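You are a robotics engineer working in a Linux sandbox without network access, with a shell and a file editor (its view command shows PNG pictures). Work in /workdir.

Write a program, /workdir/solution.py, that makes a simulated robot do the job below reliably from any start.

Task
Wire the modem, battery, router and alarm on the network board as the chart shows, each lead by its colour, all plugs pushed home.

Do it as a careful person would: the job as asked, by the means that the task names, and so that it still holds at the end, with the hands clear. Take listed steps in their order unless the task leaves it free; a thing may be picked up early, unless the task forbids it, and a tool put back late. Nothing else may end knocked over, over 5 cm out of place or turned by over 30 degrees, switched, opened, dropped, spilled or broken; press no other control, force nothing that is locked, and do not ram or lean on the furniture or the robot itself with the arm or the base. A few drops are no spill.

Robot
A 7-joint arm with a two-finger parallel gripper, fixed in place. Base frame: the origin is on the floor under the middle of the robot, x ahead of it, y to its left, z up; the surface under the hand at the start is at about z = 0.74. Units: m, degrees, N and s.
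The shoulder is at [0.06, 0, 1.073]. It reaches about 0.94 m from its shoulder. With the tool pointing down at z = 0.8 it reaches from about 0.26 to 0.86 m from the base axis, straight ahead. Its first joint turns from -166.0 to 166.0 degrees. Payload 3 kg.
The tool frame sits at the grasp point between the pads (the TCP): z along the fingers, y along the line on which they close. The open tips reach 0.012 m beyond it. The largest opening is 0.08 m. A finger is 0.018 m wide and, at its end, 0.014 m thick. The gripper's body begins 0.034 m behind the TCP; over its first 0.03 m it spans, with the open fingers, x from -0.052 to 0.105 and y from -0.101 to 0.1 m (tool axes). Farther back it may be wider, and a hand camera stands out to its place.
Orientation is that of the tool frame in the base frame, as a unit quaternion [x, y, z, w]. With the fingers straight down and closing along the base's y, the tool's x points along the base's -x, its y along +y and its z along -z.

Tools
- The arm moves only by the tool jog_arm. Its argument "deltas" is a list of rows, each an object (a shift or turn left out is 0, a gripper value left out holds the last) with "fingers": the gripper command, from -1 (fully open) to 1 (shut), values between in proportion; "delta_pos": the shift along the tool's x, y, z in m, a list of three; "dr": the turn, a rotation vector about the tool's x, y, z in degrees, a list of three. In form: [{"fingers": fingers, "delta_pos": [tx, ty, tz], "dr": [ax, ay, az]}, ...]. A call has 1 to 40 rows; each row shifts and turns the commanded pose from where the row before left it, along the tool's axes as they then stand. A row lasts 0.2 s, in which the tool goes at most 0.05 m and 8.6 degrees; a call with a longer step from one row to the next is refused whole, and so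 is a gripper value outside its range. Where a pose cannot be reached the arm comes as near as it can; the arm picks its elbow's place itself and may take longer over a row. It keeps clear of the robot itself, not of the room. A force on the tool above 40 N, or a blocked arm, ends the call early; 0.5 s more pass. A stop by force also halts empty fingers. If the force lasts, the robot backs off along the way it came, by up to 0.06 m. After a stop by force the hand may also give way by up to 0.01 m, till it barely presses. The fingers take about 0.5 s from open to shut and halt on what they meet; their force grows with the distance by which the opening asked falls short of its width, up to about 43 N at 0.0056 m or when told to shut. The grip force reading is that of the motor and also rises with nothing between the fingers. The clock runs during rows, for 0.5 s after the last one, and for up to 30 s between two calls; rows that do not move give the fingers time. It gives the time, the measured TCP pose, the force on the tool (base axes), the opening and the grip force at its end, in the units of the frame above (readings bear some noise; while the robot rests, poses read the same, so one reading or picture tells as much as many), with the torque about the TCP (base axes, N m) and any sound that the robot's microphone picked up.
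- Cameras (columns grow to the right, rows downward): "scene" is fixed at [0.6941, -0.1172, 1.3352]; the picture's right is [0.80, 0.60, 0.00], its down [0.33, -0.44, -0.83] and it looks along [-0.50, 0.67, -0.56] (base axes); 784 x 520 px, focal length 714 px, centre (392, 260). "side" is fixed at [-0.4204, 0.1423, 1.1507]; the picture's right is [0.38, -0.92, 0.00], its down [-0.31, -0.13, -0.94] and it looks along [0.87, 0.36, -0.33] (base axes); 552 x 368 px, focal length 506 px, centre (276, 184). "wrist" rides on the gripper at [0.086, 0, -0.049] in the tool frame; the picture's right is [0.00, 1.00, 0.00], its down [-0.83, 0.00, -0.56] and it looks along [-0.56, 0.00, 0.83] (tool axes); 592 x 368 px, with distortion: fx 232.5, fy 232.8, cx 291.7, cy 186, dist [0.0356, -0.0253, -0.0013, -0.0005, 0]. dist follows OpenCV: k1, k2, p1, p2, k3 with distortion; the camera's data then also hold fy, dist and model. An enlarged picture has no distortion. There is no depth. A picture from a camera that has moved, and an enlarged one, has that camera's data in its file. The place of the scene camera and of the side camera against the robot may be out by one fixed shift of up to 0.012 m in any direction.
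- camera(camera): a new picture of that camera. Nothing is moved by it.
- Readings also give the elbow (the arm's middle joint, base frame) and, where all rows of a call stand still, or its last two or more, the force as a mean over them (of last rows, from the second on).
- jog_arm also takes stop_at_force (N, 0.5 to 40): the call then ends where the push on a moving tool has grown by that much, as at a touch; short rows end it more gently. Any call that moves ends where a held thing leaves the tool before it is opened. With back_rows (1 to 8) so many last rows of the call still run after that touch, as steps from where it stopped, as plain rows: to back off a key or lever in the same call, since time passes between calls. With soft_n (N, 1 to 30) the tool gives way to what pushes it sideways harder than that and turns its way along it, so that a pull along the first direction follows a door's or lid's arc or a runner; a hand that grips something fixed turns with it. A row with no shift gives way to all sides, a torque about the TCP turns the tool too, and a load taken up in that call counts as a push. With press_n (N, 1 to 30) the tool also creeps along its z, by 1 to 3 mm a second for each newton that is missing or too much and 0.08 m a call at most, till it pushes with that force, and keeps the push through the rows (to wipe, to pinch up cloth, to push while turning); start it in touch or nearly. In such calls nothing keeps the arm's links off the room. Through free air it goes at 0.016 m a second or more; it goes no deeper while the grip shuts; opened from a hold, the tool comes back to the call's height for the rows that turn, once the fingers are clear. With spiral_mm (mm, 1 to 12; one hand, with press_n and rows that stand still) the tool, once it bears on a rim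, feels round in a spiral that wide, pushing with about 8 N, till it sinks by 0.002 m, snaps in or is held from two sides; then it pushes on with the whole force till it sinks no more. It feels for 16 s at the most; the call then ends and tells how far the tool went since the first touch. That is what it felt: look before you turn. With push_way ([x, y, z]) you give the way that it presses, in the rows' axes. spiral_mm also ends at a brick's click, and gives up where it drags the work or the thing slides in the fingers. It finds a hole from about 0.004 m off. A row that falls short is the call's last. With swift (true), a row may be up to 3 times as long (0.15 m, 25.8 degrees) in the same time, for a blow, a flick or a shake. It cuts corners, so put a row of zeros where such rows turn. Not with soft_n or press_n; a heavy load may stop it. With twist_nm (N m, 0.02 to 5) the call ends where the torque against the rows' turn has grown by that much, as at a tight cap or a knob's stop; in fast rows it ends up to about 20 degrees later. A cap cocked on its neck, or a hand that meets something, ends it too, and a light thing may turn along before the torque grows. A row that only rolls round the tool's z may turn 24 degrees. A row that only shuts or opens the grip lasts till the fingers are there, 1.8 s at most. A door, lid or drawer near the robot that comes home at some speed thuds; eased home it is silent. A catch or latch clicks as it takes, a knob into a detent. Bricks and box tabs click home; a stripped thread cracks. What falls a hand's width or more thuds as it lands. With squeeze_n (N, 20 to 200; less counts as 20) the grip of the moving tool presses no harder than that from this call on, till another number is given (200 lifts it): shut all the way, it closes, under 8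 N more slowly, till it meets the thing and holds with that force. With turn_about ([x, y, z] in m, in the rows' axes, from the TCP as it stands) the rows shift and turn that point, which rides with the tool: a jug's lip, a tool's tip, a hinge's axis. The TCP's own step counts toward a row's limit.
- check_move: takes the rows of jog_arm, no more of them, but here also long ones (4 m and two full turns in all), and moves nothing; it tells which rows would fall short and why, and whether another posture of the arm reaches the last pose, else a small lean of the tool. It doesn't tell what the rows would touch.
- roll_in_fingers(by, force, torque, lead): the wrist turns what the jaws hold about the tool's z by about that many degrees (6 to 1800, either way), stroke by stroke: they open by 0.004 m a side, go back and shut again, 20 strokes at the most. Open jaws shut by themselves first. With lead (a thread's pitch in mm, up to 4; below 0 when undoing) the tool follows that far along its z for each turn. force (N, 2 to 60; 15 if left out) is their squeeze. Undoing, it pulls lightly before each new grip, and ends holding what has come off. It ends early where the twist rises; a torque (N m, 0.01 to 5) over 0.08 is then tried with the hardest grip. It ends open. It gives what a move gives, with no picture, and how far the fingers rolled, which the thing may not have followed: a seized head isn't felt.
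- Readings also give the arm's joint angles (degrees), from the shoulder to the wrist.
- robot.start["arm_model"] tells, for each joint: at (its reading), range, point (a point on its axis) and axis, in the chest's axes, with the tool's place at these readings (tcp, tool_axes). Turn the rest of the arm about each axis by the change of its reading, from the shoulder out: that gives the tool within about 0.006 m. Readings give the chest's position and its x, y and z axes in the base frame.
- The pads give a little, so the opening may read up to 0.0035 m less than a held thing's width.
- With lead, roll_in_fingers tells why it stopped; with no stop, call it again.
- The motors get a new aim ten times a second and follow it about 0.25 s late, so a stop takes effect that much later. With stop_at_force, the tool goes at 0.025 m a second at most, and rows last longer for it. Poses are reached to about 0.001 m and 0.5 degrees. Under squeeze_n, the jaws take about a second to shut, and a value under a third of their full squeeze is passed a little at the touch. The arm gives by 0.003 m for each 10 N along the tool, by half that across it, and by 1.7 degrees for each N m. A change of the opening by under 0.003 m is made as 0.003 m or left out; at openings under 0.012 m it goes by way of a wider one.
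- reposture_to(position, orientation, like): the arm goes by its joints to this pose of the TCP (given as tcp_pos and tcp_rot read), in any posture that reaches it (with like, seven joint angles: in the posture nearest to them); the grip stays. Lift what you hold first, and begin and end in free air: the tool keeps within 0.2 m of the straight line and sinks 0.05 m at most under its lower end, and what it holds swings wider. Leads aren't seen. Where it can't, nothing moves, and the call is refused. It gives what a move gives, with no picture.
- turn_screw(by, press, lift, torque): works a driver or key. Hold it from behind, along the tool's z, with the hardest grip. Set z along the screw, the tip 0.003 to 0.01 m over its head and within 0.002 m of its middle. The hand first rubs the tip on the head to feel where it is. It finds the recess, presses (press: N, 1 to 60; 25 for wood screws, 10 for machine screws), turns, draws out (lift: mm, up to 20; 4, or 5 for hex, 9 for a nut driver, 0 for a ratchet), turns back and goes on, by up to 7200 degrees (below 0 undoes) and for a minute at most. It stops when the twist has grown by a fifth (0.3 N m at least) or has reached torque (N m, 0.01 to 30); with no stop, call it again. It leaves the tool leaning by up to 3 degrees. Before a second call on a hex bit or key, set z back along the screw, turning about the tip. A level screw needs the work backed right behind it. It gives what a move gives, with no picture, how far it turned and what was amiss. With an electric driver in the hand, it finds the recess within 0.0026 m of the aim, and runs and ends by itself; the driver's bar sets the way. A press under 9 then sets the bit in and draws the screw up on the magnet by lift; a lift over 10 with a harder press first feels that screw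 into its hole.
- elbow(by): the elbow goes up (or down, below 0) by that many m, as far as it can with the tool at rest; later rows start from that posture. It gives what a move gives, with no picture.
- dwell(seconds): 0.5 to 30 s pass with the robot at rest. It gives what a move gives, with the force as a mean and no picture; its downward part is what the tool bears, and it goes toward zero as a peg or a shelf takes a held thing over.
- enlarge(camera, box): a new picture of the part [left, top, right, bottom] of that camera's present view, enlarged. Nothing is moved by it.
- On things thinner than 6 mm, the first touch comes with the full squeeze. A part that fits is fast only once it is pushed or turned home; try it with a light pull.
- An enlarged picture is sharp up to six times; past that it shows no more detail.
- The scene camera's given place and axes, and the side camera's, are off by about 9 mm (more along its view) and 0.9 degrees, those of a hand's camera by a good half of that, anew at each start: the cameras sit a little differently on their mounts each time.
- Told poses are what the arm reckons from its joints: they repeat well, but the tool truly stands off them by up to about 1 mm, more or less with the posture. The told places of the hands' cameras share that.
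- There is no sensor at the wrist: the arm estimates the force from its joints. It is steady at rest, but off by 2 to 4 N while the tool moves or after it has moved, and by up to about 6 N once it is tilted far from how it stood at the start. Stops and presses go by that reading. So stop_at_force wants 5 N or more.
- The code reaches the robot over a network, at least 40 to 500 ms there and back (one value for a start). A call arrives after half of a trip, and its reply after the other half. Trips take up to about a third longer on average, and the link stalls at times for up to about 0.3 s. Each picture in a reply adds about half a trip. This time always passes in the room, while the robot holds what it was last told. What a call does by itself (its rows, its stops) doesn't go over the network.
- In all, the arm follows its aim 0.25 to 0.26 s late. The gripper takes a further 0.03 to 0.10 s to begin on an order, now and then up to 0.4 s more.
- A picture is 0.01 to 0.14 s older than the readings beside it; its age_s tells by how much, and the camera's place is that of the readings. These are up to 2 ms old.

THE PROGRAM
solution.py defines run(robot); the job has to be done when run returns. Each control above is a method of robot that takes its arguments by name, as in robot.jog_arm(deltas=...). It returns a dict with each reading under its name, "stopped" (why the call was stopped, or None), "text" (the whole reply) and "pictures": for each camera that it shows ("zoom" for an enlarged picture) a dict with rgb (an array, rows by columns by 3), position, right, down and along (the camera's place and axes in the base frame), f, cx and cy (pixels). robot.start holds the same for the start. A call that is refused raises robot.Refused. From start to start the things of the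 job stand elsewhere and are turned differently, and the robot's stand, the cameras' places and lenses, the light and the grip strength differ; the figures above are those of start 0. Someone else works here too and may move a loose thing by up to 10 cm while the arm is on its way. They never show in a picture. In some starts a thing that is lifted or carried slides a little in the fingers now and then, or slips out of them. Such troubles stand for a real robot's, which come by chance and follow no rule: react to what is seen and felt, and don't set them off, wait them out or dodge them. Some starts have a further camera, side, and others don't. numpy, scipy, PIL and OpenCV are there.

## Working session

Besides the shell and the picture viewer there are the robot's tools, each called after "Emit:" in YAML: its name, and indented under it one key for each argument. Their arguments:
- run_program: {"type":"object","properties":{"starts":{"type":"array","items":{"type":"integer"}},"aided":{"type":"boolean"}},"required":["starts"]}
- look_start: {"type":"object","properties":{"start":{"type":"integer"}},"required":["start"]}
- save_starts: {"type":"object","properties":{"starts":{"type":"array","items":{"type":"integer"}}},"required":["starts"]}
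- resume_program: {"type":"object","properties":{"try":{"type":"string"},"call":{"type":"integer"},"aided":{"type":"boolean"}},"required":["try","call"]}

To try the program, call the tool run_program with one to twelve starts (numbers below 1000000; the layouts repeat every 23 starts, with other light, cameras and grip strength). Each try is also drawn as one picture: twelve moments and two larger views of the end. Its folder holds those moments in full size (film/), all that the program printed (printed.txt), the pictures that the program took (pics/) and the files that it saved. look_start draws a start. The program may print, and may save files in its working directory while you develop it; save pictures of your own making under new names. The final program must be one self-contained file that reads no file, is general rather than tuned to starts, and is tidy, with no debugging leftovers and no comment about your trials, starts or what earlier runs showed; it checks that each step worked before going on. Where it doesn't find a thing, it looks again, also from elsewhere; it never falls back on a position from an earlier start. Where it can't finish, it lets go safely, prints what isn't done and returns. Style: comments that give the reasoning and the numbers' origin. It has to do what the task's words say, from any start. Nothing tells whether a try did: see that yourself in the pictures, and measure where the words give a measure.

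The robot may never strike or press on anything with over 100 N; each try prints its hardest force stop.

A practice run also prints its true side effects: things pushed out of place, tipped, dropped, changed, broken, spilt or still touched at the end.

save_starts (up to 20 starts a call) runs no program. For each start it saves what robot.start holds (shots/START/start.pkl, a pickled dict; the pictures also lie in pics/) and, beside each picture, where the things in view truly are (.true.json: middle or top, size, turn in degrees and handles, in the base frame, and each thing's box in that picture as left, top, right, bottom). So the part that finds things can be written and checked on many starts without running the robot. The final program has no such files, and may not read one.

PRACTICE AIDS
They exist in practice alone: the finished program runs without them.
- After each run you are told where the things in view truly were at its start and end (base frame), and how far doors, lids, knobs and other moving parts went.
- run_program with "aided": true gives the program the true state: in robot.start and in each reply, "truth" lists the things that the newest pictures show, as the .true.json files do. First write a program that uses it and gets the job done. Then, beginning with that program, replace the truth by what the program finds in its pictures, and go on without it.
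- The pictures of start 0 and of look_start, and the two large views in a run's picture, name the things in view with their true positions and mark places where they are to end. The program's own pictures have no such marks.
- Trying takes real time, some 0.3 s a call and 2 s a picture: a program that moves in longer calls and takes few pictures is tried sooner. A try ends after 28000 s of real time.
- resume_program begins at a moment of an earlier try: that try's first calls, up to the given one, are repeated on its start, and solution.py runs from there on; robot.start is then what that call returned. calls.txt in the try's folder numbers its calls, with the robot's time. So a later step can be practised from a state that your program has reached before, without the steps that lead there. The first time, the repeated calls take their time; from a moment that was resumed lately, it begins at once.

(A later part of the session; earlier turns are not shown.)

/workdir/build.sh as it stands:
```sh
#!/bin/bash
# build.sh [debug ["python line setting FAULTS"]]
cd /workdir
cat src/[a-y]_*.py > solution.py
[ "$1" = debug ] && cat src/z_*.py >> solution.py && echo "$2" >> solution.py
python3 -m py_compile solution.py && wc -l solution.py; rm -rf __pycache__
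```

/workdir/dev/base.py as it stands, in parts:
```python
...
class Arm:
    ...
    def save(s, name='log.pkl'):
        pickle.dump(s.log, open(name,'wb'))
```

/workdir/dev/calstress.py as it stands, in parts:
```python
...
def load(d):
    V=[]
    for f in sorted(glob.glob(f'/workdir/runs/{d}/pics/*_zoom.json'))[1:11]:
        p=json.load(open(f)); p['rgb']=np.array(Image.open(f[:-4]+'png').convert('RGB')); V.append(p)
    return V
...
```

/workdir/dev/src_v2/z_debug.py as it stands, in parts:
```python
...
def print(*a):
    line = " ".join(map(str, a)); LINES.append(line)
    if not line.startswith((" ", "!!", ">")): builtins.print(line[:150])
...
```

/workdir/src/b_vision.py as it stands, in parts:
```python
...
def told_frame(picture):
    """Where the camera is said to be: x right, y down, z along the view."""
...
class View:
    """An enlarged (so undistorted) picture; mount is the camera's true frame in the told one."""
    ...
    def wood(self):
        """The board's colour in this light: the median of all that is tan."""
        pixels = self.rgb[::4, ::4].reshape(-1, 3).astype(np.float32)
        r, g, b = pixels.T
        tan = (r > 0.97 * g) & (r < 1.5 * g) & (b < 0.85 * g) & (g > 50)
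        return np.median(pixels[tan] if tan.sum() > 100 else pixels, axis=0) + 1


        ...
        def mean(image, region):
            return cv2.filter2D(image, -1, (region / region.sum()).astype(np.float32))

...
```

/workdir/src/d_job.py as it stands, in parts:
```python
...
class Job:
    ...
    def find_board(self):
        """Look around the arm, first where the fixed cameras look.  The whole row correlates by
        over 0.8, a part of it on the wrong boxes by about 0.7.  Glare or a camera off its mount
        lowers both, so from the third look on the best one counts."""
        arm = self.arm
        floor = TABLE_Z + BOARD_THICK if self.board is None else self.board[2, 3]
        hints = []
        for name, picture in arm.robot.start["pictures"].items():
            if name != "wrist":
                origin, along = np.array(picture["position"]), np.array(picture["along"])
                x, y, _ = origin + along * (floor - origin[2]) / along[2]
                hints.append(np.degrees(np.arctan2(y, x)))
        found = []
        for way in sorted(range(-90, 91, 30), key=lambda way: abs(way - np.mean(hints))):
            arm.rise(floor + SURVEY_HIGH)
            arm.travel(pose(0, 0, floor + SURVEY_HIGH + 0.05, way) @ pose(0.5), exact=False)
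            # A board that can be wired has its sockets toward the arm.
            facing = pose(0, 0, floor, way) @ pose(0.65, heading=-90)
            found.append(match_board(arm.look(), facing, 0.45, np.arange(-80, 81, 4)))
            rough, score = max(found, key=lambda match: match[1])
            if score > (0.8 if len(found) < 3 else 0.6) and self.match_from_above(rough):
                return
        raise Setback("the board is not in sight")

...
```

Emit:
save_starts:
  starts: [160,161,162,163,164,165,166,167,168,169,170,171,172,173,174,175,176,177,178,179]

```text
shots/160: start.pkl, pics/000_scene.true.json, pics/000_wrist.true.json, pics/000_side.true.json
shots/161: start.pkl, pics/000_scene.true.json, pics/000_wrist.true.json, pics/000_side.true.json
shots/162: start.pkl, pics/000_scene.true.json, pics/000_wrist.true.json, pics/000_side.true.json
shots/163: start.pkl, pics/000_scene.true.json, pics/000_wrist.true.json, pics/000_side.true.json
shots/164: start.pkl, pics/000_scene.true.json, pics/000_wrist.true.json, pics/000_side.true.json
shots/165: start.pkl, pics/000_scene.true.json, pics/000_wrist.true.json, pics/000_side.true.json
shots/166: start.pkl, pics/000_scene.true.json, pics/000_wrist.true.json, pics/000_side.true.json
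shots/167: start.pkl, pics/000_scene.true.json, pics/000_wrist.true.json, pics/000_side.true.json
shots/168: start.pkl, pics/000_scene.true.json, pics/000_wrist.true.json, pics/000_side.true.json
shots/169: start.pkl, pics/000_scene.true.json, pics/000_wrist.true.json, pics/000_side.true.json
shots/170: start.pkl, pics/000_scene.true.json, pics/000_wrist.true.json, pics/000_side.true.json
shots/171: start.pkl, pics/000_scene.true.json, pics/000_wrist.true.json, pics/000_side.true.json
shots/172: start.pkl, pics/000_scene.true.json, pics/000_wrist.true.json, pics/000_side.true.json
shots/173: start.pkl, pics/000_scene.true.json, pics/000_wrist.true.json, pics/000_side.true.json
shots/174: start.pkl, pics/000_scene.true.json, pics/000_wrist.true.json, pics/000_side.true.json
shots/175: start.pkl, pics/000_scene.true.json, pics/000_wrist.true.json, pics/000_side.true.json
shots/176: start.pkl, pics/000_scene.true.json, pics/000_wrist.true.json, pics/000_side.true.json
shots/177: start.pkl, pics/000_scene.true.json, pics/000_wrist.true.json, pics/000_side.true.json
shots/178: start.pkl, pics/000_scene.true.json, pics/000_wrist.true.json, pics/000_side.true.json
shots/179: start.pkl, pics/000_scene.true.json, pics/000_wrist.true.json, pics/000_side.true.json
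```

Emit:
save_starts:
  starts: [180,181,182,183,184,185,186,187,188,189,190,191,192,193,194,195,196,197,198,199]

```text
shots/180: start.pkl, pics/000_scene.true.json, pics/000_wrist.true.json, pics/000_side.true.json
shots/181: start.pkl, pics/000_scene.true.json, pics/000_wrist.true.json, pics/000_side.true.json
shots/182: start.pkl, pics/000_scene.true.json, pics/000_wrist.true.json, pics/000_side.true.json
shots/183: start.pkl, pics/000_scene.true.json, pics/000_wrist.true.json, pics/000_side.true.json
shots/184: start.pkl, pics/000_scene.true.json, pics/000_wrist.true.json, pics/000_side.true.json
shots/185: start.pkl, pics/000_scene.true.json, pics/000_wrist.true.json, pics/000_side.true.json
shots/186: start.pkl, pics/000_scene.true.json, pics/000_wrist.true.json, pics/000_side.true.json
shots/187: start.pkl, pics/000_scene.true.json, pics/000_wrist.true.json, pics/000_side.true.json
shots/188: start.pkl, pics/000_scene.true.json, pics/000_wrist.true.json, pics/000_side.true.json
shots/189: start.pkl, pics/000_scene.true.json, pics/000_wrist.true.json, pics/000_side.true.json
shots/190: start.pkl, pics/000_scene.true.json, pics/000_wrist.true.json, pics/000_side.true.json
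shots/191: start.pkl, pics/000_scene.true.json, pics/000_wrist.true.json, pics/000_side.true.json
shots/192: start.pkl, pics/000_scene.true.json, pics/000_wrist.true.json, pics/000_side.true.json
shots/193: start.pkl, pics/000_scene.true.json, pics/000_wrist.true.json, pics/000_side.true.json
shots/194: start.pkl, pics/000_scene.true.json, pics/000_wrist.true.json, pics/000_side.true.json
shots/195: start.pkl, pics/000_scene.true.json, pics/000_wrist.true.json, pics/000_side.true.json
shots/196: start.pkl, pics/000_scene.true.json, pics/000_wrist.true.json, pics/000_side.true.json
shots/197: start.pkl, pics/000_scene.true.json, pics/000_wrist.true.json, pics/000_side.true.json
shots/198: start.pkl, pics/000_scene.true.json, pics/000_wrist.true.json, pics/000_side.true.json
shots/199: start.pkl, pics/000_scene.true.json, pics/000_wrist.true.json, pics/000_side.true.json
```

```bash
cd /workdir; python3 - <<'E'
import glob
from PIL import Image, ImageDraw
W=Image.new('RGB',(10*196,10*122))
for i in range(100):
    im=Image.open(f'/workdir/shots/{100+i}/pics/000_wrist.png').convert('RGB').resize((196,122)); ImageDraw.Draw(im).text((2,2),str(100+i),fill=(255,0,255))
    W.paste(im,((i%10)*196,(i//10)*122))
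W.save('/workdir/view/wr100.png')
E
```

```text
(no output)
```

View /workdir/view/wr100.png

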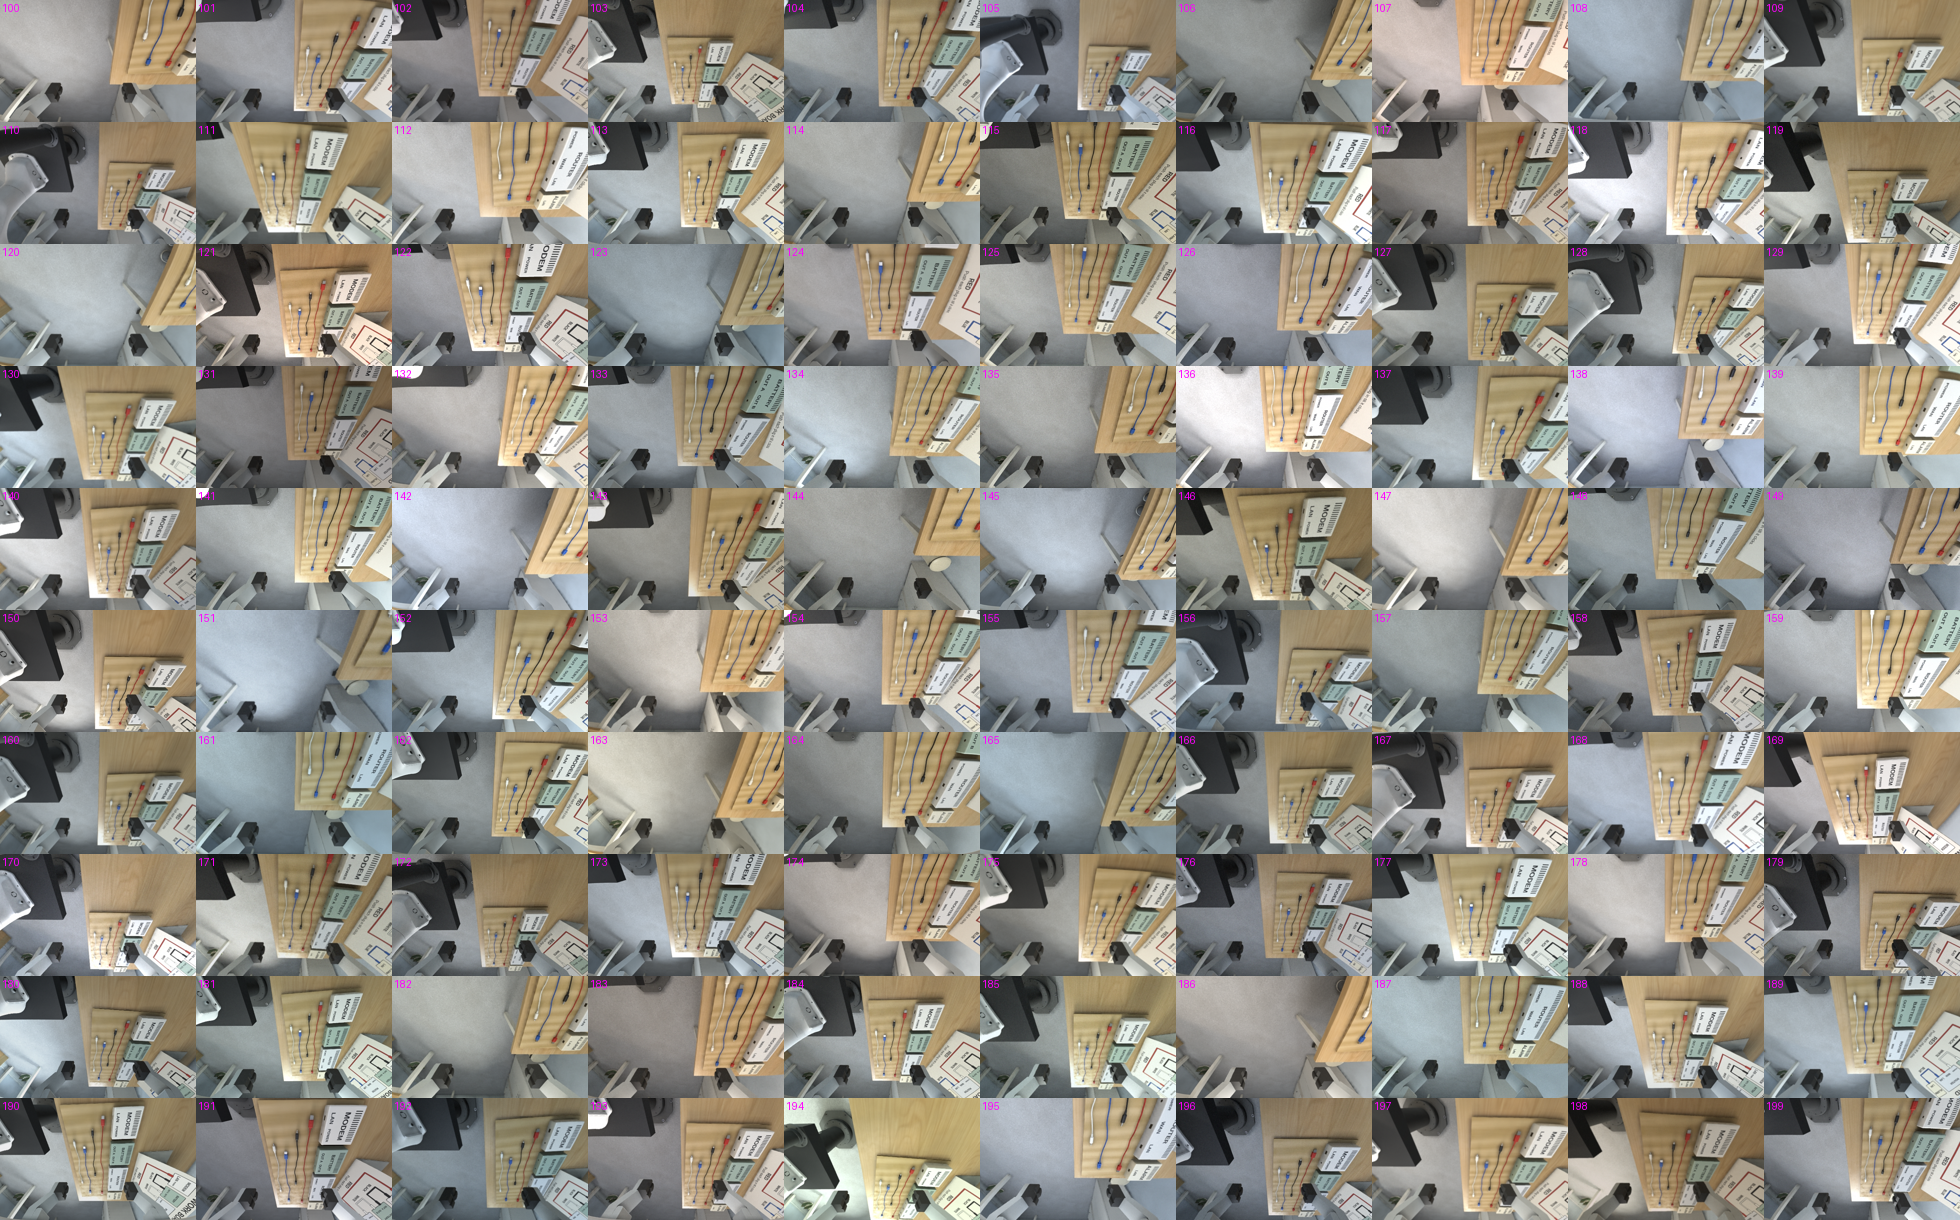

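```bash
cd /workdir; cat > dev/screen.py <<'E'
import pickle, numpy as np, cv2
exec(open('/workdir/src/a_model.py').read()); exec(open('/workdir/src/b_vision.py').read())
R={}
for n in list(range(12))+list(range(100,200)):
    s=pickle.load(open(f'/workdir/shots/{n}/start.pkl','rb')); p=s['pictures']['wrist']
    v=View(p,told_frame(p),np.eye(4)); w=v.wood(); rgb=v.rgb.astype(np.float32)
    r,g,b=rgb[::4,::4].reshape(-1,3).T; tan=((r>.97*g)&(r<1.5*g)&(b<.85*g)&(g>50)).mean()
    grey=rgb.mean(-1); noise=np.median(abs(grey-cv2.medianBlur(grey,3))[20:200,20:250]+0)+np.mean(np.minimum(abs(cv2.Laplacian(grey,-1)),15)[20:200,20:250])/4.5
    g1=cv2.GaussianBlur(grey,(0,0),0.5); g2=cv2.GaussianBlur(grey,(0,0),2)
    m=lambda x:np.hypot(cv2.Sobel(x,-1,1,0),cv2.Sobel(x,-1,0,1))
    a,c=m(g1),m(g2); k=c>np.percentile(c,98); sharp=np.percentile(a[k]/c[k],80)
    h=[]
    for name,q in s['pictures'].items():
        if name!='wrist':
            o,al=np.array(q['position']),np.array(q['along']); x,y,_=o+al*(.752-o[2])/al[2]; h.append(np.degrees(np.arctan2(y,x)))
    R[n]=dict(bright=w.mean(),rg=w[0]/w[1],bg=w[2]/w[1],sat=(rgb.max(-1)>=250).mean(),noise=noise,sharp=sharp,hint=np.mean(h),scene=h[0],f=p['f'],z=s['tcp_pos'][2],cams=len(h),gap=s['finger_gap'])
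for k in R[0]:
    o=sorted(R,key=lambda n:R[n][k]); f=lambda L:' '.join('%d:%.3g'%(n,R[n][k]) for n in L)
    print(k.ljust(7),f(o[:5]),' ... ',f(o[-5:]))
E
python3 dev/screen.py
```

```text
bright  198:105 131:108 172:115 180:117 146:118  ...  118:176 138:177 159:177 136:178 142:189
rg      161:1.05 192:1.08 123:1.09 189:1.09 187:1.1  ...  183:1.21 186:1.21 153:1.21 107:1.25 121:1.25
bg      163:0.679 194:0.686 198:0.688 115:0.694 146:0.699  ...  192:0.782 126:0.785 196:0.787 155:0.789 138:0.817
sat     3:0 5:0 6:0 8:0 102:0  ...  170:0.0764 129:0.0774 194:0.0891 118:0.0991 136:0.139
noise   111:0.809 197:0.836 120:0.933 102:0.96 109:0.961  ...  179:2.43 149:2.72 144:2.76 136:2.94 135:2.95
sharp   151:1.75 130:1.81 111:1.81 198:1.83 197:1.84  ...  150:2.46 136:2.47 162:2.47 115:2.52 11:2.56
hint    134:41.4 157:42.9 7:44.2 124:48.7 191:49.4  ...  114:86.4 163:87 185:90 110:104 123:111
scene   9:32.1 175:40.7 2:41.7 157:52.4 145:53.6  ...  103:98.1 110:99 106:101 176:101 123:102
f       0:232 1:232 2:232 3:232 4:232  ...  195:232 196:232 197:232 198:232 199:232
z       116:0.991 137:0.992 101:0.993 152:0.993 194:0.994  ...  157:1.1 181:1.1 102:1.1 123:1.1 178:1.1
cams    0:2 1:2 2:2 3:2 4:2  ...  195:2 196:2 197:2 198:2 199:2
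gap     3:0.0799 6:0.0799 7:0.0799 11:0.0799 102:0.0799  ...  188:0.0801 190:0.0801 198:0.0801 180:0.0802 182:0.0802
```

Emit:
run_program:
  starts: [194,118,136,107,198,131,151,123,138,161,135,134]
  aided: true

```text
start 194: the program ran to its end; ended at 476 s after 345 calls; force stops 0; side effects: none; picture: runs/035_start194/film.png
truly, at the start (base frame, m): red lead middle [0.264, 0.623, 0.754]; red network plug middle [0.001, 0.647, 0.758], turned 85.0 degrees; red network plug middle [0.526, 0.598, 0.758], turned -95.0 degrees; black lead middle [0.18, 0.582, 0.754]; black power plug middle [0.043, 0.595, 0.758], turned 85.0 degrees; black power plug middle [0.316, 0.57, 0.758], turned -95.0 degrees; blue lead middle [0.314, 0.522, 0.755]; blue network plug middle [0.127, 0.539, 0.758], turned 85.0 degrees; blue network plug middle [0.502, 0.504, 0.758], turned -95.0 degrees; white lead middle [0.23, 0.481, 0.754]; white power plug middle [0.084, 0.495, 0.758], turned 85.0 degrees; white power plug middle [0.376, 0.468, 0.758], turned -95.0 degrees
truly, at the end (base frame, m): red lead middle [0.154, 0.557, 0.759]; red network plug middle [-0.014, 0.678, 0.773], turned -5.0 degrees; red network plug middle [0.343, 0.644, 0.773], turned -5.0 degrees; black lead middle [0.083, 0.593, 0.766]; black power plug middle [0.038, 0.671, 0.773], turned -6.0 degrees; black power plug middle [0.129, 0.663, 0.773], turned -5.0 degrees; blue lead middle [0.455, 0.534, 0.762]; blue network plug middle [0.413, 0.638, 0.773], turned -5.0 degrees; blue network plug middle [0.53, 0.627, 0.773], turned -5.0 degrees; white lead middle [0.228, 0.574, 0.763]; white power plug middle [0.184, 0.657, 0.773], turned -6.0 degrees; white power plug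 middle [0.273, 0.649, 0.773], turned -5.0 degrees; network board middle [0.263, 0.618, 0.766], turned -5.0 degrees
All eight plugs are home.

start 118: the program ran to its end; ended at 432 s after 339 calls; force stops 0; side effects: none; picture: runs/035_start118/film.png
truly, at the start (base frame, m): red lead middle [0.293, 0.615, 0.754]; red network plug middle [0.03, 0.616, 0.758], turned 90.0 degrees; red network plug middle [0.557, 0.614, 0.758], turned -90.0 degrees; black lead middle [0.213, 0.567, 0.754]; black power plug middle [0.076, 0.568, 0.758], turned 90.0 degrees; black power plug middle [0.35, 0.567, 0.758], turned -90.0 degrees; blue lead middle [0.353, 0.519, 0.755]; blue network plug middle [0.164, 0.519, 0.758], turned 90.0 degrees; blue network plug middle [0.541, 0.518, 0.758], turned -90.0 degrees; white lead middle [0.272, 0.471, 0.754]; white power plug middle [0.126, 0.471, 0.758], turned 90.0 degrees; white power plug middle [0.419, 0.47, 0.758], turned -90.0 degrees; network board middle [0.293, 0.61, 0.766], turned 0.0 degrees
truly, at the end (base frame, m): red lead middle [0.19, 0.54, 0.759]; red network plug middle [0.013, 0.645, 0.773], turned 0.0 degrees; red network plug middle [0.371, 0.645, 0.773], turned 0.0 degrees; black lead middle [0.116, 0.569, 0.766]; black power plug middle [0.064, 0.643, 0.773], turned -1.0 degrees; black power plug middle [0.156, 0.643, 0.773], turned 1.0 degrees; blue lead middle [0.492, 0.545, 0.762]; blue network plug middle [0.441, 0.645, 0.773], turned 0.0 degrees; blue network plug middle [0.559, 0.645, 0.773], turned 0.0 degrees; white lead middle [0.263, 0.564, 0.763]; white power plug middle [0.211, 0.643, 0.773], turned 0.0 degrees; white power plug middle [0.301, 0.643, 0.773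], turned 0.0 degrees; network board middle [0.294, 0.611, 0.766], turned 0.0 degrees
All eight plugs are home.

start 136: the program ran to its end; ended at 431 s after 330 calls; force stops 0; side effects: none; picture: runs/035_start136/film.png
truly, at the start (base frame, m): red lead middle [0.333, 0.599, 0.754]; red network plug middle [0.07, 0.593, 0.758], turned 91.0 degrees; red network plug middle [0.597, 0.605, 0.758], turned -89.0 degrees; black lead middle [0.254, 0.55, 0.754]; black power plug middle [0.118, 0.547, 0.758], turned 91.0 degrees; black power plug middle [0.391, 0.553, 0.758], turned -89.0 degrees; blue lead middle [0.395, 0.505, 0.755]; blue network plug middle [0.207, 0.501, 0.758], turned 91.0 degrees; blue network plug middle [0.584, 0.509, 0.758], turned -89.0 degrees; white lead middle [0.316, 0.455, 0.754]; white power plug middle [0.17, 0.452, 0.758], turned 91.0 degrees; white power plug middle [0.463, 0.458, 0.758], turned -89.0 degrees; network board middle [0.333, 0.594, 0.766], turned 1.0 degrees
truly, at the end (base frame, m): red lead middle [0.231, 0.522, 0.759]; red network plug middle [0.051, 0.623, 0.773], turned 1.0 degrees; red network plug middle [0.41, 0.63, 0.773], turned 1.0 degrees; black lead middle [0.157, 0.549, 0.765]; black power plug middle [0.103, 0.622, 0.773], turned 1.0 degrees; black power plug middle [0.195, 0.624, 0.773], turned 2.0 degrees; blue lead middle [0.533, 0.533, 0.762]; blue network plug middle [0.48, 0.632, 0.773], turned 1.0 degrees; blue network plug middle [0.598, 0.634, 0.773], turned 1.0 degrees; white lead middle [0.304, 0.547, 0.763]; white power plug middle [0.25, 0.625, 0.773], turned 1.0 degrees; white power plug middle [0.34, 0.627, 0.773], turned 1.0 degrees; network board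 middle [0.333, 0.595, 0.766], turned 1.0 degrees
All eight plugs are home.

start 107: the program ran to its end; ended at 631 s after 366 calls; force stops 0; side effects: none; picture: runs/035_start107/film.png
truly, at the start (base frame, m): red lead middle [0.314, 0.651, 0.754]; red network plug middle [0.051, 0.658, 0.758], turned 88.0 degrees; red network plug middle [0.578, 0.644, 0.758], turned -92.0 degrees; black lead middle [0.233, 0.606, 0.754]; black power plug middle [0.096, 0.609, 0.758], turned 88.0 degrees; black power plug middle [0.37, 0.602, 0.758], turned -92.0 degrees; blue lead middle [0.372, 0.554, 0.755]; blue network plug middle [0.183, 0.559, 0.758], turned 88.0 degrees; blue network plug middle [0.56, 0.549, 0.758], turned -92.0 degrees; white lead middle [0.291, 0.508, 0.754]; white power plug middle [0.144, 0.512, 0.758], turned 88.0 degrees; white power plug middle [0.437, 0.504, 0.758], turned -92.0 degrees; network board middle [0.314, 0.646, 0.766], turned -2.0 degrees
truly, at the end (base frame, m): red lead middle [0.192, 0.583, 0.759]; red network plug middle [0.022, 0.699, 0.773], turned -3.0 degrees; red network plug middle [0.379, 0.678, 0.773], turned -4.0 degrees; black lead middle [0.12, 0.618, 0.765]; black power plug middle [0.073, 0.694, 0.773], turned -4.0 degrees; black power plug middle [0.164, 0.689, 0.773], turned -3.0 degrees; blue lead middle [0.494, 0.571, 0.762]; blue network plug middle [0.449, 0.674, 0.773], turned -4.0 degrees; blue network plug middle [0.567, 0.666, 0.773], turned -3.0 degrees; white lead middle [0.266, 0.604, 0.762]; white power plug middle [0.22, 0.685, 0.773], turned -4.0 degrees; white power plug middle [0.309, 0.68, 0.773], turned -3.0 degrees; network board middle [0.3, 0.649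, 0.766], turned -3.0 degrees
Setback: the plug sits wrong in the fingers for router LAN.
All eight plugs are home.

start 198: the program ran to its end; ended at 467 s after 332 calls; force stops 0; side effects: none; picture: runs/035_start198/film.png
truly, at the start (base frame, m): red lead middle [0.324, 0.617, 0.754]; red network plug middle [0.061, 0.634, 0.758], turned 86.0 degrees; red network plug middle [0.587, 0.599, 0.758], turned -94.0 degrees; black lead middle [0.241, 0.574, 0.754]; black power plug middle [0.105, 0.583, 0.758], turned 86.0 degrees; black power plug middle [0.378, 0.565, 0.758], turned -94.0 degrees; blue lead middle [0.378, 0.517, 0.755]; blue network plug middle [0.19, 0.529, 0.758], turned 86.0 degrees; blue network plug middle [0.566, 0.504, 0.758], turned -94.0 degrees; white lead middle [0.295, 0.474, 0.754]; white power plug middle [0.149, 0.484, 0.758], turned 86.0 degrees; white power plug middle [0.441, 0.465, 0.758], turned -94.0 degrees; network board middle [0.324, 0.612, 0.766], turned -4.0 degrees
truly, at the end (base frame, m): red lead middle [0.215, 0.552, 0.759]; red network plug middle [0.046, 0.67, 0.773], turned -3.0 degrees; red network plug middle [0.403, 0.643, 0.773], turned -4.0 degrees; black lead middle [0.143, 0.587, 0.766]; black power plug middle [0.097, 0.664, 0.773], turned -5.0 degrees; black power plug middle [0.188, 0.657, 0.773], turned -4.0 degrees; blue lead middle [0.517, 0.534, 0.762]; blue network plug middle [0.472, 0.637, 0.773], turned -4.0 degrees; blue network plug middle [0.59, 0.628, 0.773], turned -4.0 degrees; white lead middle [0.289, 0.57, 0.763]; white power plug middle [0.243, 0.653, 0.773], turned -5.0 degrees; white power plug middle [0.332, 0.646, 0.773], turned -4.0 degrees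; network board middle [0.323, 0.615, 0.766], turned -4.0 degrees
All eight plugs are home.

start 131: the program ran to its end; ended at 573 s after 345 calls; force stops 0; side effects: none; picture: runs/035_start131/film.png
truly, at the start (base frame, m): red lead middle [0.334, 0.629, 0.754]; red network plug middle [0.07, 0.629, 0.758], turned 90.0 degrees; red network plug middle [0.597, 0.628, 0.758], turned -90.0 degrees; black lead middle [0.254, 0.581, 0.754]; black power plug middle [0.117, 0.581, 0.758], turned 90.0 degrees; black power plug middle [0.39, 0.581, 0.758], turned -90.0 degrees; blue lead middle [0.393, 0.533, 0.755]; blue network plug middle [0.205, 0.533, 0.758], turned 90.0 degrees; blue network plug middle [0.582, 0.532, 0.758], turned -90.0 degrees; white lead middle [0.313, 0.485, 0.754]; white power plug middle [0.167, 0.485, 0.758], turned 90.0 degrees; white power plug middle [0.46, 0.484, 0.758], turned -90.0 degrees; network board middle [0.334, 0.624, 0.766], turned 0.0 degrees
truly, at the end (base frame, m): red lead middle [0.211, 0.559, 0.759]; red network plug middle [0.038, 0.673, 0.773], turned -3.0 degrees; red network plug middle [0.396, 0.655, 0.773], turned -3.0 degrees; black lead middle [0.138, 0.593, 0.765]; black power plug middle [0.09, 0.669, 0.773], turned -4.0 degrees; black power plug middle [0.181, 0.664, 0.773], turned -2.0 degrees; blue lead middle [0.512, 0.549, 0.762]; blue network plug middle [0.466, 0.652, 0.773], turned -3.0 degrees; blue network plug middle [0.584, 0.646, 0.773], turned -3.0 degrees; white lead middle [0.284, 0.58, 0.763]; white power plug middle [0.237, 0.661, 0.773], turned -3.0 degrees; white power plug middle [0.326, 0.657, 0.773], turned -2.0 degrees; network board middle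 [0.317, 0.626, 0.766], turned -3.0 degrees
All eight plugs are home.

start 151: the program ran to its end; ended at 606 s after 342 calls; force stops 0; side effects: none; picture: runs/035_start151/film.png
truly, at the start (base frame, m): red lead middle [0.269, 0.669, 0.754]; red network plug middle [0.006, 0.675, 0.758], turned 89.0 degrees; red network plug middle [0.533, 0.664, 0.758], turned -91.0 degrees; black lead middle [0.188, 0.623, 0.754]; black power plug middle [0.051, 0.626, 0.758], turned 89.0 degrees; black power plug middle [0.325, 0.62, 0.758], turned -91.0 degrees; blue lead middle [0.327, 0.572, 0.755]; blue network plug middle [0.139, 0.576, 0.758], turned 89.0 degrees; blue network plug middle [0.515, 0.568, 0.758], turned -91.0 degrees; white lead middle [0.246, 0.526, 0.754]; white power plug middle [0.099, 0.529, 0.758], turned 89.0 degrees; white power plug middle [0.393, 0.523, 0.758], turned -91.0 degrees
truly, at the end (base frame, m): red lead middle [0.16, 0.598, 0.759]; red network plug middle [-0.015, 0.709, 0.773], turned -2.0 degrees; red network plug middle [0.344, 0.697, 0.773], turned -2.0 degrees; black lead middle [0.087, 0.63, 0.766]; black power plug middle [0.037, 0.706, 0.773], turned -3.0 degrees; black power plug middle [0.129, 0.702, 0.773], turned -1.0 degrees; blue lead middle [0.462, 0.593, 0.762]; blue network plug middle [0.414, 0.694, 0.773], turned -2.0 degrees; blue network plug middle [0.531, 0.69, 0.773], turned -2.0 degrees; white lead middle [0.233, 0.62, 0.763]; white power plug middle [0.184, 0.7, 0.773], turned -2.0 degrees; white power plug middle [0.274, 0.697, 0.773], turned -1.0 degrees; network board middle [0.265, 0.666, 0.766], turned -2.0 degrees
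All eight plugs are home.

start 123: the program ran to its end; ended at 543 s after 366 calls; force stops 0; side effects: none; picture: runs/035_start123/film.png
truly, at the start (base frame, m): red lead middle [0.343, 0.588, 0.754]; red network plug middle [0.08, 0.573, 0.758], turned 93.0 degrees; red network plug middle [0.606, 0.602, 0.758], turned -87.0 degrees; black lead middle [0.266, 0.535, 0.754]; black power plug middle [0.129, 0.528, 0.758], turned 93.0 degrees; black power plug middle [0.402, 0.543, 0.758], turned -87.0 degrees; blue lead middle [0.408, 0.495, 0.755]; blue network plug middle [0.22, 0.485, 0.758], turned 93.0 degrees; blue network plug middle [0.596, 0.506, 0.758], turned -87.0 degrees; white lead middle [0.331, 0.443, 0.754]; white power plug middle [0.184, 0.435, 0.758], turned 93.0 degrees; white power plug middle [0.477, 0.451, 0.758], turned -87.0 degrees
truly, at the end (base frame, m): red lead middle [0.237, 0.512, 0.759]; red network plug middle [0.056, 0.609, 0.773], turned 3.0 degrees; red network plug middle [0.413, 0.626, 0.773], turned 3.0 degrees; black lead middle [0.163, 0.538, 0.765]; black power plug middle [0.107, 0.609, 0.773], turned 2.0 degrees; black power plug middle [0.199, 0.614, 0.773], turned 4.0 degrees; blue lead middle [0.54, 0.532, 0.763]; blue network plug middle [0.483, 0.629, 0.774], turned 4.0 degrees; blue network plug middle [0.601, 0.635, 0.773], turned 3.0 degrees; white lead middle [0.309, 0.54, 0.762]; white power plug middle [0.254, 0.617, 0.773], turned 2.0 degrees; white power plug middle [0.343, 0.621, 0.773], turned 3.0 degrees; network board middle [0.338, 0.589, 0.766], turned 3.0 degrees
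All eight plugs are home.

start 138: the program ran to its end; ended at 435 s after 347 calls; force stops 0; side effects: none; picture: runs/035_start138/film.png
truly, at the start (base frame, m): red lead middle [0.293, 0.502, 0.754]; red network plug middle [0.029, 0.5, 0.758], turned 90.0 degrees; red network plug middle [0.556, 0.503, 0.758], turned -90.0 degrees; black lead middle [0.213, 0.453, 0.754]; black power plug middle [0.076, 0.453, 0.758], turned 90.0 degrees; black power plug middle [0.35, 0.454, 0.758], turned -90.0 degrees; blue lead middle [0.353, 0.406, 0.755]; blue network plug middle [0.165, 0.405, 0.758], turned 90.0 degrees; blue network plug middle [0.542, 0.407, 0.758], turned -90.0 degrees; white lead middle [0.273, 0.358, 0.754]; white power plug middle [0.127, 0.357, 0.758], turned 90.0 degrees; white power plug middle [0.42, 0.359, 0.758], turned -90.0 degrees
truly, at the end (base frame, m): red lead middle [0.191, 0.426, 0.759]; red network plug middle [0.012, 0.529, 0.773], turned 0.0 degrees; red network plug middle [0.37, 0.531, 0.773], turned 0.0 degrees; black lead middle [0.115, 0.454, 0.766]; black power plug middle [0.063, 0.528, 0.773], turned 0.0 degrees; black power plug middle [0.155, 0.528, 0.773], turned 1.0 degrees; blue lead middle [0.492, 0.432, 0.762]; blue network plug middle [0.44, 0.531, 0.773], turned 0.0 degrees; blue network plug middle [0.558, 0.532, 0.773], turned 0.0 degrees; white lead middle [0.263, 0.45, 0.763]; white power plug middle [0.211, 0.528, 0.773], turned 0.0 degrees; white power plug middle [0.3, 0.529, 0.773], turned 1.0 degrees; network board middle [0.293, 0.497, 0.766], turned 0.0 degrees
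All eight plugs are home.

start 161: the program ran to its end; ended at 435 s after 333 calls; force stops 0; side effects: none; picture: runs/035_start161/film.png
truly, at the start (base frame, m): red lead middle [0.292, 0.502, 0.754]; red network plug middle [0.029, 0.5, 0.758], turned 90.0 degrees; red network plug middle [0.556, 0.504, 0.758], turned -90.0 degrees; black lead middle [0.213, 0.454, 0.754]; black power plug middle [0.076, 0.453, 0.758], turned 90.0 degrees; black power plug middle [0.349, 0.454, 0.758], turned -90.0 degrees; blue lead middle [0.353, 0.406, 0.755]; blue network plug middle [0.165, 0.405, 0.758], turned 90.0 degrees; blue network plug middle [0.542, 0.407, 0.758], turned -90.0 degrees; white lead middle [0.273, 0.358, 0.754]; white power plug middle [0.127, 0.357, 0.758], turned 90.0 degrees; white power plug middle [0.42, 0.359, 0.758], turned -90.0 degrees; network board middle [0.292, 0.497, 0.766], turned 0.0 degrees
truly, at the end (base frame, m): red lead middle [0.19, 0.426, 0.759]; red network plug middle [0.012, 0.53, 0.773], turned 1.0 degrees; red network plug middle [0.369, 0.532, 0.773], turned 0.0 degrees; black lead middle [0.115, 0.455, 0.765]; black power plug middle [0.063, 0.528, 0.773], turned 0.0 degrees; black power plug middle [0.154, 0.529, 0.773], turned 1.0 degrees; blue lead middle [0.491, 0.432, 0.762]; blue network plug middle [0.439, 0.532, 0.773], turned 0.0 degrees; blue network plug middle [0.557, 0.533, 0.773], turned 0.0 degrees; white lead middle [0.262, 0.45, 0.763]; white power plug middle [0.21, 0.529, 0.773], turned 0.0 degrees; white power plug middle [0.299, 0.529, 0.773], turned 1.0 degrees; network board middle [0.292, 0.498, 0.766], turned 0.0 degrees
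All eight plugs are home.

start 135: the program ran to its end; ended at 448 s after 334 calls; force stops 0; side effects: none; picture: runs/035_start135/film.png
truly, at the start (base frame, m): red lead middle [0.326, 0.587, 0.754]; red network plug middle [0.063, 0.569, 0.758], turned 94.0 degrees; red network plug middle [0.589, 0.604, 0.758], turned -86.0 degrees; black lead middle [0.25, 0.533, 0.754]; black power plug middle [0.113, 0.524, 0.758], turned 94.0 degrees; black power plug middle [0.386, 0.542, 0.758], turned -86.0 degrees; blue lead middle [0.392, 0.495, 0.755]; blue network plug middle [0.204, 0.482, 0.758], turned 94.0 degrees; blue network plug middle [0.58, 0.508, 0.758], turned -86.0 degrees; white lead middle [0.316, 0.441, 0.754]; white power plug middle [0.169, 0.431, 0.758], turned 94.0 degrees; white power plug middle [0.462, 0.451, 0.758], turned -86.0 degrees
truly, at the end (base frame, m): red lead middle [0.229, 0.504, 0.759]; red network plug middle [0.044, 0.596, 0.773], turned 4.0 degrees; red network plug middle [0.401, 0.622, 0.773], turned 4.0 degrees; black lead middle [0.153, 0.528, 0.765]; black power plug middle [0.096, 0.598, 0.773], turned 3.0 degrees; black power plug middle [0.187, 0.605, 0.773], turned 5.0 degrees; blue lead middle [0.53, 0.531, 0.762]; blue network plug middle [0.471, 0.627, 0.773], turned 4.0 degrees; blue network plug middle [0.589, 0.635, 0.773], turned 4.0 degrees; white lead middle [0.299, 0.533, 0.763]; white power plug middle [0.243, 0.608, 0.773], turned 4.0 degrees; white power plug middle [0.332, 0.615, 0.773], turned 4.0 degrees; network board middle [0.327, 0.583, 0.766], turned 4.0 degrees
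All eight plugs are home.

start 134: the program ran to its end; ended at 482 s after 361 calls; force stops 0; side effects: none; picture: runs/035_start134/film.png
truly, at the start (base frame, m): red lead middle [0.447, 0.513, 0.754]; red network plug middle [0.184, 0.532, 0.758], turned 86.0 degrees; red network plug middle [0.71, 0.494, 0.758], turned -94.0 degrees; black lead middle [0.364, 0.471, 0.754]; black power plug middle [0.227, 0.48, 0.758], turned 86.0 degrees; black power plug middle [0.5, 0.461, 0.758], turned -94.0 degrees; blue lead middle [0.5, 0.413, 0.755]; blue network plug middle [0.312, 0.426, 0.758], turned 86.0 degrees; blue network plug middle [0.688, 0.399, 0.758], turned -94.0 degrees; white lead middle [0.416, 0.37, 0.754]; white power plug middle [0.27, 0.381, 0.758], turned 86.0 degrees; white power plug middle [0.563, 0.36, 0.758], turned -94.0 degrees
truly, at the end (base frame, m): red lead middle [0.322, 0.449, 0.759]; red network plug middle [0.156, 0.571, 0.773], turned -6.0 degrees; red network plug middle [0.512, 0.534, 0.773], turned -6.0 degrees; black lead middle [0.251, 0.485, 0.766]; black power plug middle [0.208, 0.564, 0.773], turned -6.0 degrees; black power plug middle [0.298, 0.555, 0.773], turned -6.0 degrees; blue lead middle [0.622, 0.422, 0.762]; blue network plug middle [0.582, 0.527, 0.773], turned -6.0 degrees; blue network plug middle [0.699, 0.514, 0.773], turned -6.0 degrees; white lead middle [0.397, 0.465, 0.763]; white power plug middle [0.354, 0.549, 0.773], turned -6.0 degrees; white power plug middle [0.443, 0.539, 0.773], turned -5.0 degrees; network board middle [0.432, 0.509, 0.766], turned -6.0 degrees
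All eight plugs are home.
```

```bash
cd /workdir; cat > dev/margins.py <<'E'
import sys,re,glob,pickle,numpy as np
for d in sorted(glob.glob(f'/workdir/runs/{sys.argv[1]}*')):
    T=open(d+'/dbg.txt').read()
    b=[float(x) for x in re.findall(r'board pic.* score (\S+)',T)]
    cal=re.findall(r'sockets pic\[\d+, \d+, .* n=(\d+) .* miss (\S+) (\[.*\])',T)
    held=[(m[0],float(m[1])) for m in re.findall(r'fit pic(\S+) held=True .* q=(\S+)',T)]
    hb={}
    for k,q in held: hb[k]=max(hb.get(k,0),q)
    one=[float(q) for q in re.findall(r'fit pic\[\d+\] held=False .* q=(\S+)',T)]
    two=[float(q) for q in re.findall(r'fit pic\[\d+, \d+\] held=False .* q=(\S+)',T)]
    at=re.findall(r'plug_at \w+ .* pic \d+ (\S+) \[(.*)\]',T)
    emp=[max(map(float,q.split(','))) for o,q in at if o=='None']; full=[max(map(float,q.split(','))) for o,q in at if o!='None']
    sp=[float(x) for x in re.findall(r'spot pic\[\d+, \d+\] \[\((?:np.float\d+\()?([\d.]+)',T)]
    print(d.split('_')[-1].ljust(9),'board',b[:3],min(b[3:]),'cal',[c[0] for c in cal],cal[-1][1],cal[-1][2].split()[2:4],'spot %.2f one %.2f two %.2f held %.2f empty %.2f full %.2f'%(min(sp),min(one),min(two),min(hb.values()),max(emp),min(full)))
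E
python3 dev/margins.py 035; python3 dev/margins.py 029; grep -n -B14 -A22 '!! Setback' runs/035_start107/dbg.txt | grep -v ' step ' | cut -c1-210
```

```text
start107  board [0.92, 0.93, 0.93] 0.9 cal ['28', '28', '28'] 0.21 ['1.2', '0.1'] spot 0.75 one 0.96 two 0.83 held 0.83 empty 0.24 full 0.96
start118  board [0.95, 0.95, 0.95] 0.92 cal ['28', '28', '28'] 0.15 ['0.5', '-1.'] spot 0.78 one 0.97 two 0.95 held 0.84 empty 0.24 full 0.89
start123  board [0.9, 0.9, 0.91] 0.87 cal ['25', '27', '27'] 0.32 ['3.4', '11.5'] spot 0.79 one 0.96 two 0.88 held 0.83 empty 0.26 full 0.83
start131  board [0.89, 0.91, 0.91] 0.9 cal ['28', '28', '28'] 0.30 ['-6.2', '-8.9'] spot 0.74 one 0.98 two 0.95 held 0.76 empty 0.24 full 0.99
start134  board [0.92, 0.94, 0.95] 0.93 cal ['25', '27', '27'] 0.26 ['-3.6', '8.3'] spot 0.74 one 0.90 two 0.85 held 0.81 empty 0.22 full 1.00
start135  board [0.94, 0.94, 0.94] 0.91 cal ['26', '28', '28'] 0.18 ['4.8', '0.'] spot 0.78 one 0.97 two 0.94 held 0.80 empty 0.24 full 0.99
start136  board [0.93, 0.94, 0.95] 0.92 cal ['26', '28', '28'] 0.16 ['6.4', '0.'] spot 0.81 one 0.98 two 0.94 held 0.81 empty 0.24 full 0.81
start138  board [0.89, 0.93, 0.93] 0.9 cal ['26', '28', '28'] 0.18 ['-1.6', '9.1'] spot 0.70 one 0.81 two 0.86 held 0.72 empty 0.24 full 1.00
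start151  board [0.93, 0.94, 0.95] 0.92 cal ['25', '27', '27'] 0.37 ['-2.6', '3.'] spot 0.77 one 0.97 two 0.86 held 0.76 empty 0.24 full 0.99
start161  board [0.94, 0.93, 0.94] 0.91 cal ['26', '27', '27'] 0.27 ['12.5', '0.1'] spot 0.75 one 0.98 two 0.93 held 0.85 empty 0.24 full 0.99
start194  board [0.93, 0.93, 0.94] 0.92 cal ['26', '28', '28'] 0.23 ['2.4', '0.3'] spot 0.73 one 0.82 two 0.86 held 0.88 empty 0.24 full 0.97
start198  board [0.93, 0.94, 0.94] 0.92 cal ['26', '27', '27'] 0.28 ['4.6', '1.1'] spot 0.80 one 0.91 two 0.86 held 0.87 empty 0.24 full 0.91
start21   board [0.89, 0.87, 0.94] 0.91 cal ['27', '31', '31'] 0.24 ['-1.6', '-20.4'] spot 0.75 one 0.97 two 0.93 held 0.87 empty 0.24 full 0.98
197->let_go call#296 t=518.5 []
198->plug_in call#298 t=521.8 ['blue', 'router LAN']
199-   board pic78 [303.6 696.1 751.6  -3.7] score 0.91 ([0.3, 0.649, 0.766], -3.0)
200-   plug_at blue router LAN pic 79 None [0.24, 0.24, 0.14]
201-   spot pic[80, 81] [(0.96, [-36.0, -164.0, 180.0]), (0.66, [279.0, -5.0, 270.0])]
202-   spot pic[82] [(0.89, [1.0, -1.0, 180.0])]
203-   fit pic[82] held=False [257.2 533.7 757.6 180.9   0.3  -0.9] d=[ 0.8  0.  -0.   0.9  0.3 -0.9] q=1.00 ERR [ 0.3 -0.7 -0.3] dh 0.9 tilt 90 guessERR [-0.5 -0.8 -0.3]
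204-   fit pic[82, 83] held=False [257.3 533.2 758.1 179.6  -0.6   0.5] d=[-0.1  0.5  0.5 -1.3 -0.9  1.4] q=0.98 ERR [ 0.2 -0.2  0.1] dh -0.4 tilt 90 guessERR [ 0.3 -0.7 -0.3]
205->take call#308 t=536.9 ['blue', 'router LAN']
206-   sockets pic[84] n=1 [302.7 694.  751.6  -3.7] d=[-0.7 -2.2  0.   0. ] miss 0.00 ['router LAN']
207->enter call#315 t=552.1 ['blue', 'router LAN']
208-   fit pic[85] held=True [444.3 621.5 776.6  86.3   0.  -11.6] d=[ -0.1   0.1  -2.4   0.   -0.  -11.4] q=0.89 ERR [-1.  -0.5  0.1] dh 0.3 tilt 102 guessERR [-0.5 -0.6  2.1]
209:!! Setback ('the plug sits wrong in the fingers for router LAN',) call#317 pic 85
210-Setback: the plug sits wrong in the fingers for router LAN.
211->let_go call#317 t=554.8 []
212->plug_in call#322 t=563.5 ['blue', 'router LAN']
213-   board pic86 [303.6 696.5 751.6  -3.8] score 0.91 ([0.3, 0.649, 0.766], -3.0)
214-   plug_at blue router LAN pic 87 None [0.24, 0.15, 0.15]
215-   spot pic[88, 89] [(0.89, [148.0, -58.0, 90.0]), (0.62, [282.0, -3.0, 280.0])]
216-   spot pic[90] [(0.93, [-4.0, 1.0, 90.0])]
217-   fit pic[90] held=False [444.5 624.2 759.   87.5  -0.2   0.6] d=[-3.4 -1.9  1.3 -2.5 -0.2  0.6] q=1.00 ERR [ 0.7 -0.6  1. ] dh 0.5 tilt 90 guessERR [ 4.   1.5 -0.3]
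218-   fit pic[90, 91] held=False [443.4 625.2 757.3  86.8  -0.6  -0.2] d=[ 1.   1.2 -1.7 -0.7 -0.3 -0.9] q=0.92 ERR [ 1.7  0.6 -0.7] dh -0.2 tilt 90 guessERR [ 0.7 -0.6  1. ]
219->take call#332 t=577.0 ['blue', 'router LAN']
220-   sockets pic[92] n=1 [302.5 694.  751.6  -3.7] d=[-0.2 -0.   0.   0. ] miss 0.00 ['router LAN']
221->enter call#339 t=590.0 ['blue', 'router LAN']
222-   fit pic[93] held=True [443.3 621.2 779.7  85.9   0.1  -1.3] d=[-1.4  0.1  0.6 -0.5  0.2 -1.3] q=0.87 ERR [ 0.7 -0.3 -0.3] dh -0.1 tilt 91 guessERR [ 2.1 -0.4 -1. ]
223-   fit pic[94] held=True [444.8 642.6 774.   86.2   0.    0.2] d=[-0.5  0.1  0.1 -0.2  0.2  0.5] q=0.90 ERR [ 0.1  0.1 -0. ] dh 0.2 tilt 89 guessERR [ 0.6 -0.  -0.1]
224-   jog#347 {'press_n': 8, 'spiral_mm': 4} tcp_pos: [0.4484, 0.6712, 0.781] | force: [0.3, -0.9, -0.2] | mean force: [0.11, -6.77, -0.44] | finger_gap: 0.014 | went: [0.0005, 0.0066, 0.0] | stopped in row 5:
225->push_home call#347 t=611.0 ['blue']
228-   jog#350 {} tcp_pos: [0.4487, 0.6722, 0.781] | force: [-1.9, -8.1, 2.3] | finger_gap: 0.014 | heard: snap
```

```bash
cd /workdir; sed -i 's/Glare or a camera off its mount$/A camera that is off its place/' src/d_job.py; ./build.sh; awk 'length>108' solution.py; grep -n -i -E 'debug|truth|pickle|open\(|start [0-9]|trial' solution.py; sed -n '/def find_board/,/def calibrate/p;/def survey/,/moving the board/p' solution.py; python3 -m pyflakes solution.py 2>&1 | head; md5sum solution.py
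```

```text
1107 solution.py
    def find_board(self):
        """Look around the arm, first where the fixed cameras look.  The whole row correlates by
        over 0.8, a part of it on the wrong boxes by about 0.7.  A camera that is off its place
        lowers both, so from the third look on the best one counts."""
        arm = self.arm
        floor = TABLE_Z + BOARD_THICK if self.board is None else self.board[2, 3]
        hints = []
        for name, picture in arm.robot.start["pictures"].items():
            if name != "wrist":
                origin, along = np.array(picture["position"]), np.array(picture["along"])
                x, y, _ = origin + along * (floor - origin[2]) / along[2]
                hints.append(np.degrees(np.arctan2(y, x)))
        found = []
        for way in sorted(range(-90, 91, 30), key=lambda way: abs(way - np.mean(hints))):
            arm.rise(floor + SURVEY_HIGH)
            arm.travel(pose(0, 0, floor + SURVEY_HIGH + 0.05, way) @ pose(0.5), exact=False)
            # A board that can be wired has its sockets toward the arm.
            facing = pose(0, 0, floor, way) @ pose(0.65, heading=-90)
            found.append(match_board(arm.look(), facing, 0.45, np.arange(-80, 81, 4)))
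            rough, score = max(found, key=lambda match: match[1])
            if score > (0.8 if len(found) < 3 else 0.6) and self.match_from_above(rough):
                return
        raise Setback("the board is not in sight")

    def match_from_above(self, guess):
        """Go over the board and find it near the guess; someone may have moved it by 0.1 m.
        The true boxes correlate by 0.9, but by as little as 0.7 till the camera is calibrated."""
        self.arm.travel(guess @ OVERLOOK, exact=False)
        self.arm.raise_elbow()
        board, score = match_board(self.arm.look(), guess, 0.14, np.arange(-24, 25, 3))
        if score < (0.75 if self.calibrated else 0.6):
            return False
        # Unless the board has moved, its sockets have told its place better than the boxes can.
        distance, angle = apart(guess, board)
        self.board = guess if self.calibrated and distance < 0.004 and angle < 0.7 else board
        return True

    def calibrate(self):
    def survey(self):
        """End up over the board, knowing where it is now."""
        if not self.calibrated:
            self.find_board()
            self.calibrate()
        elif not self.match_from_above(self.board):
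            self.find_board()
        if apart(self.arm.hand, self.board @ OVERLOOK)[0] > 0.03:
            self.match_from_above(self.board)

    # ------------------------------------------------------------ moving the board
python3.13: No module named pyflakes
98882ff451dd9b2ba9caf564ce1b638e  solution.py
```

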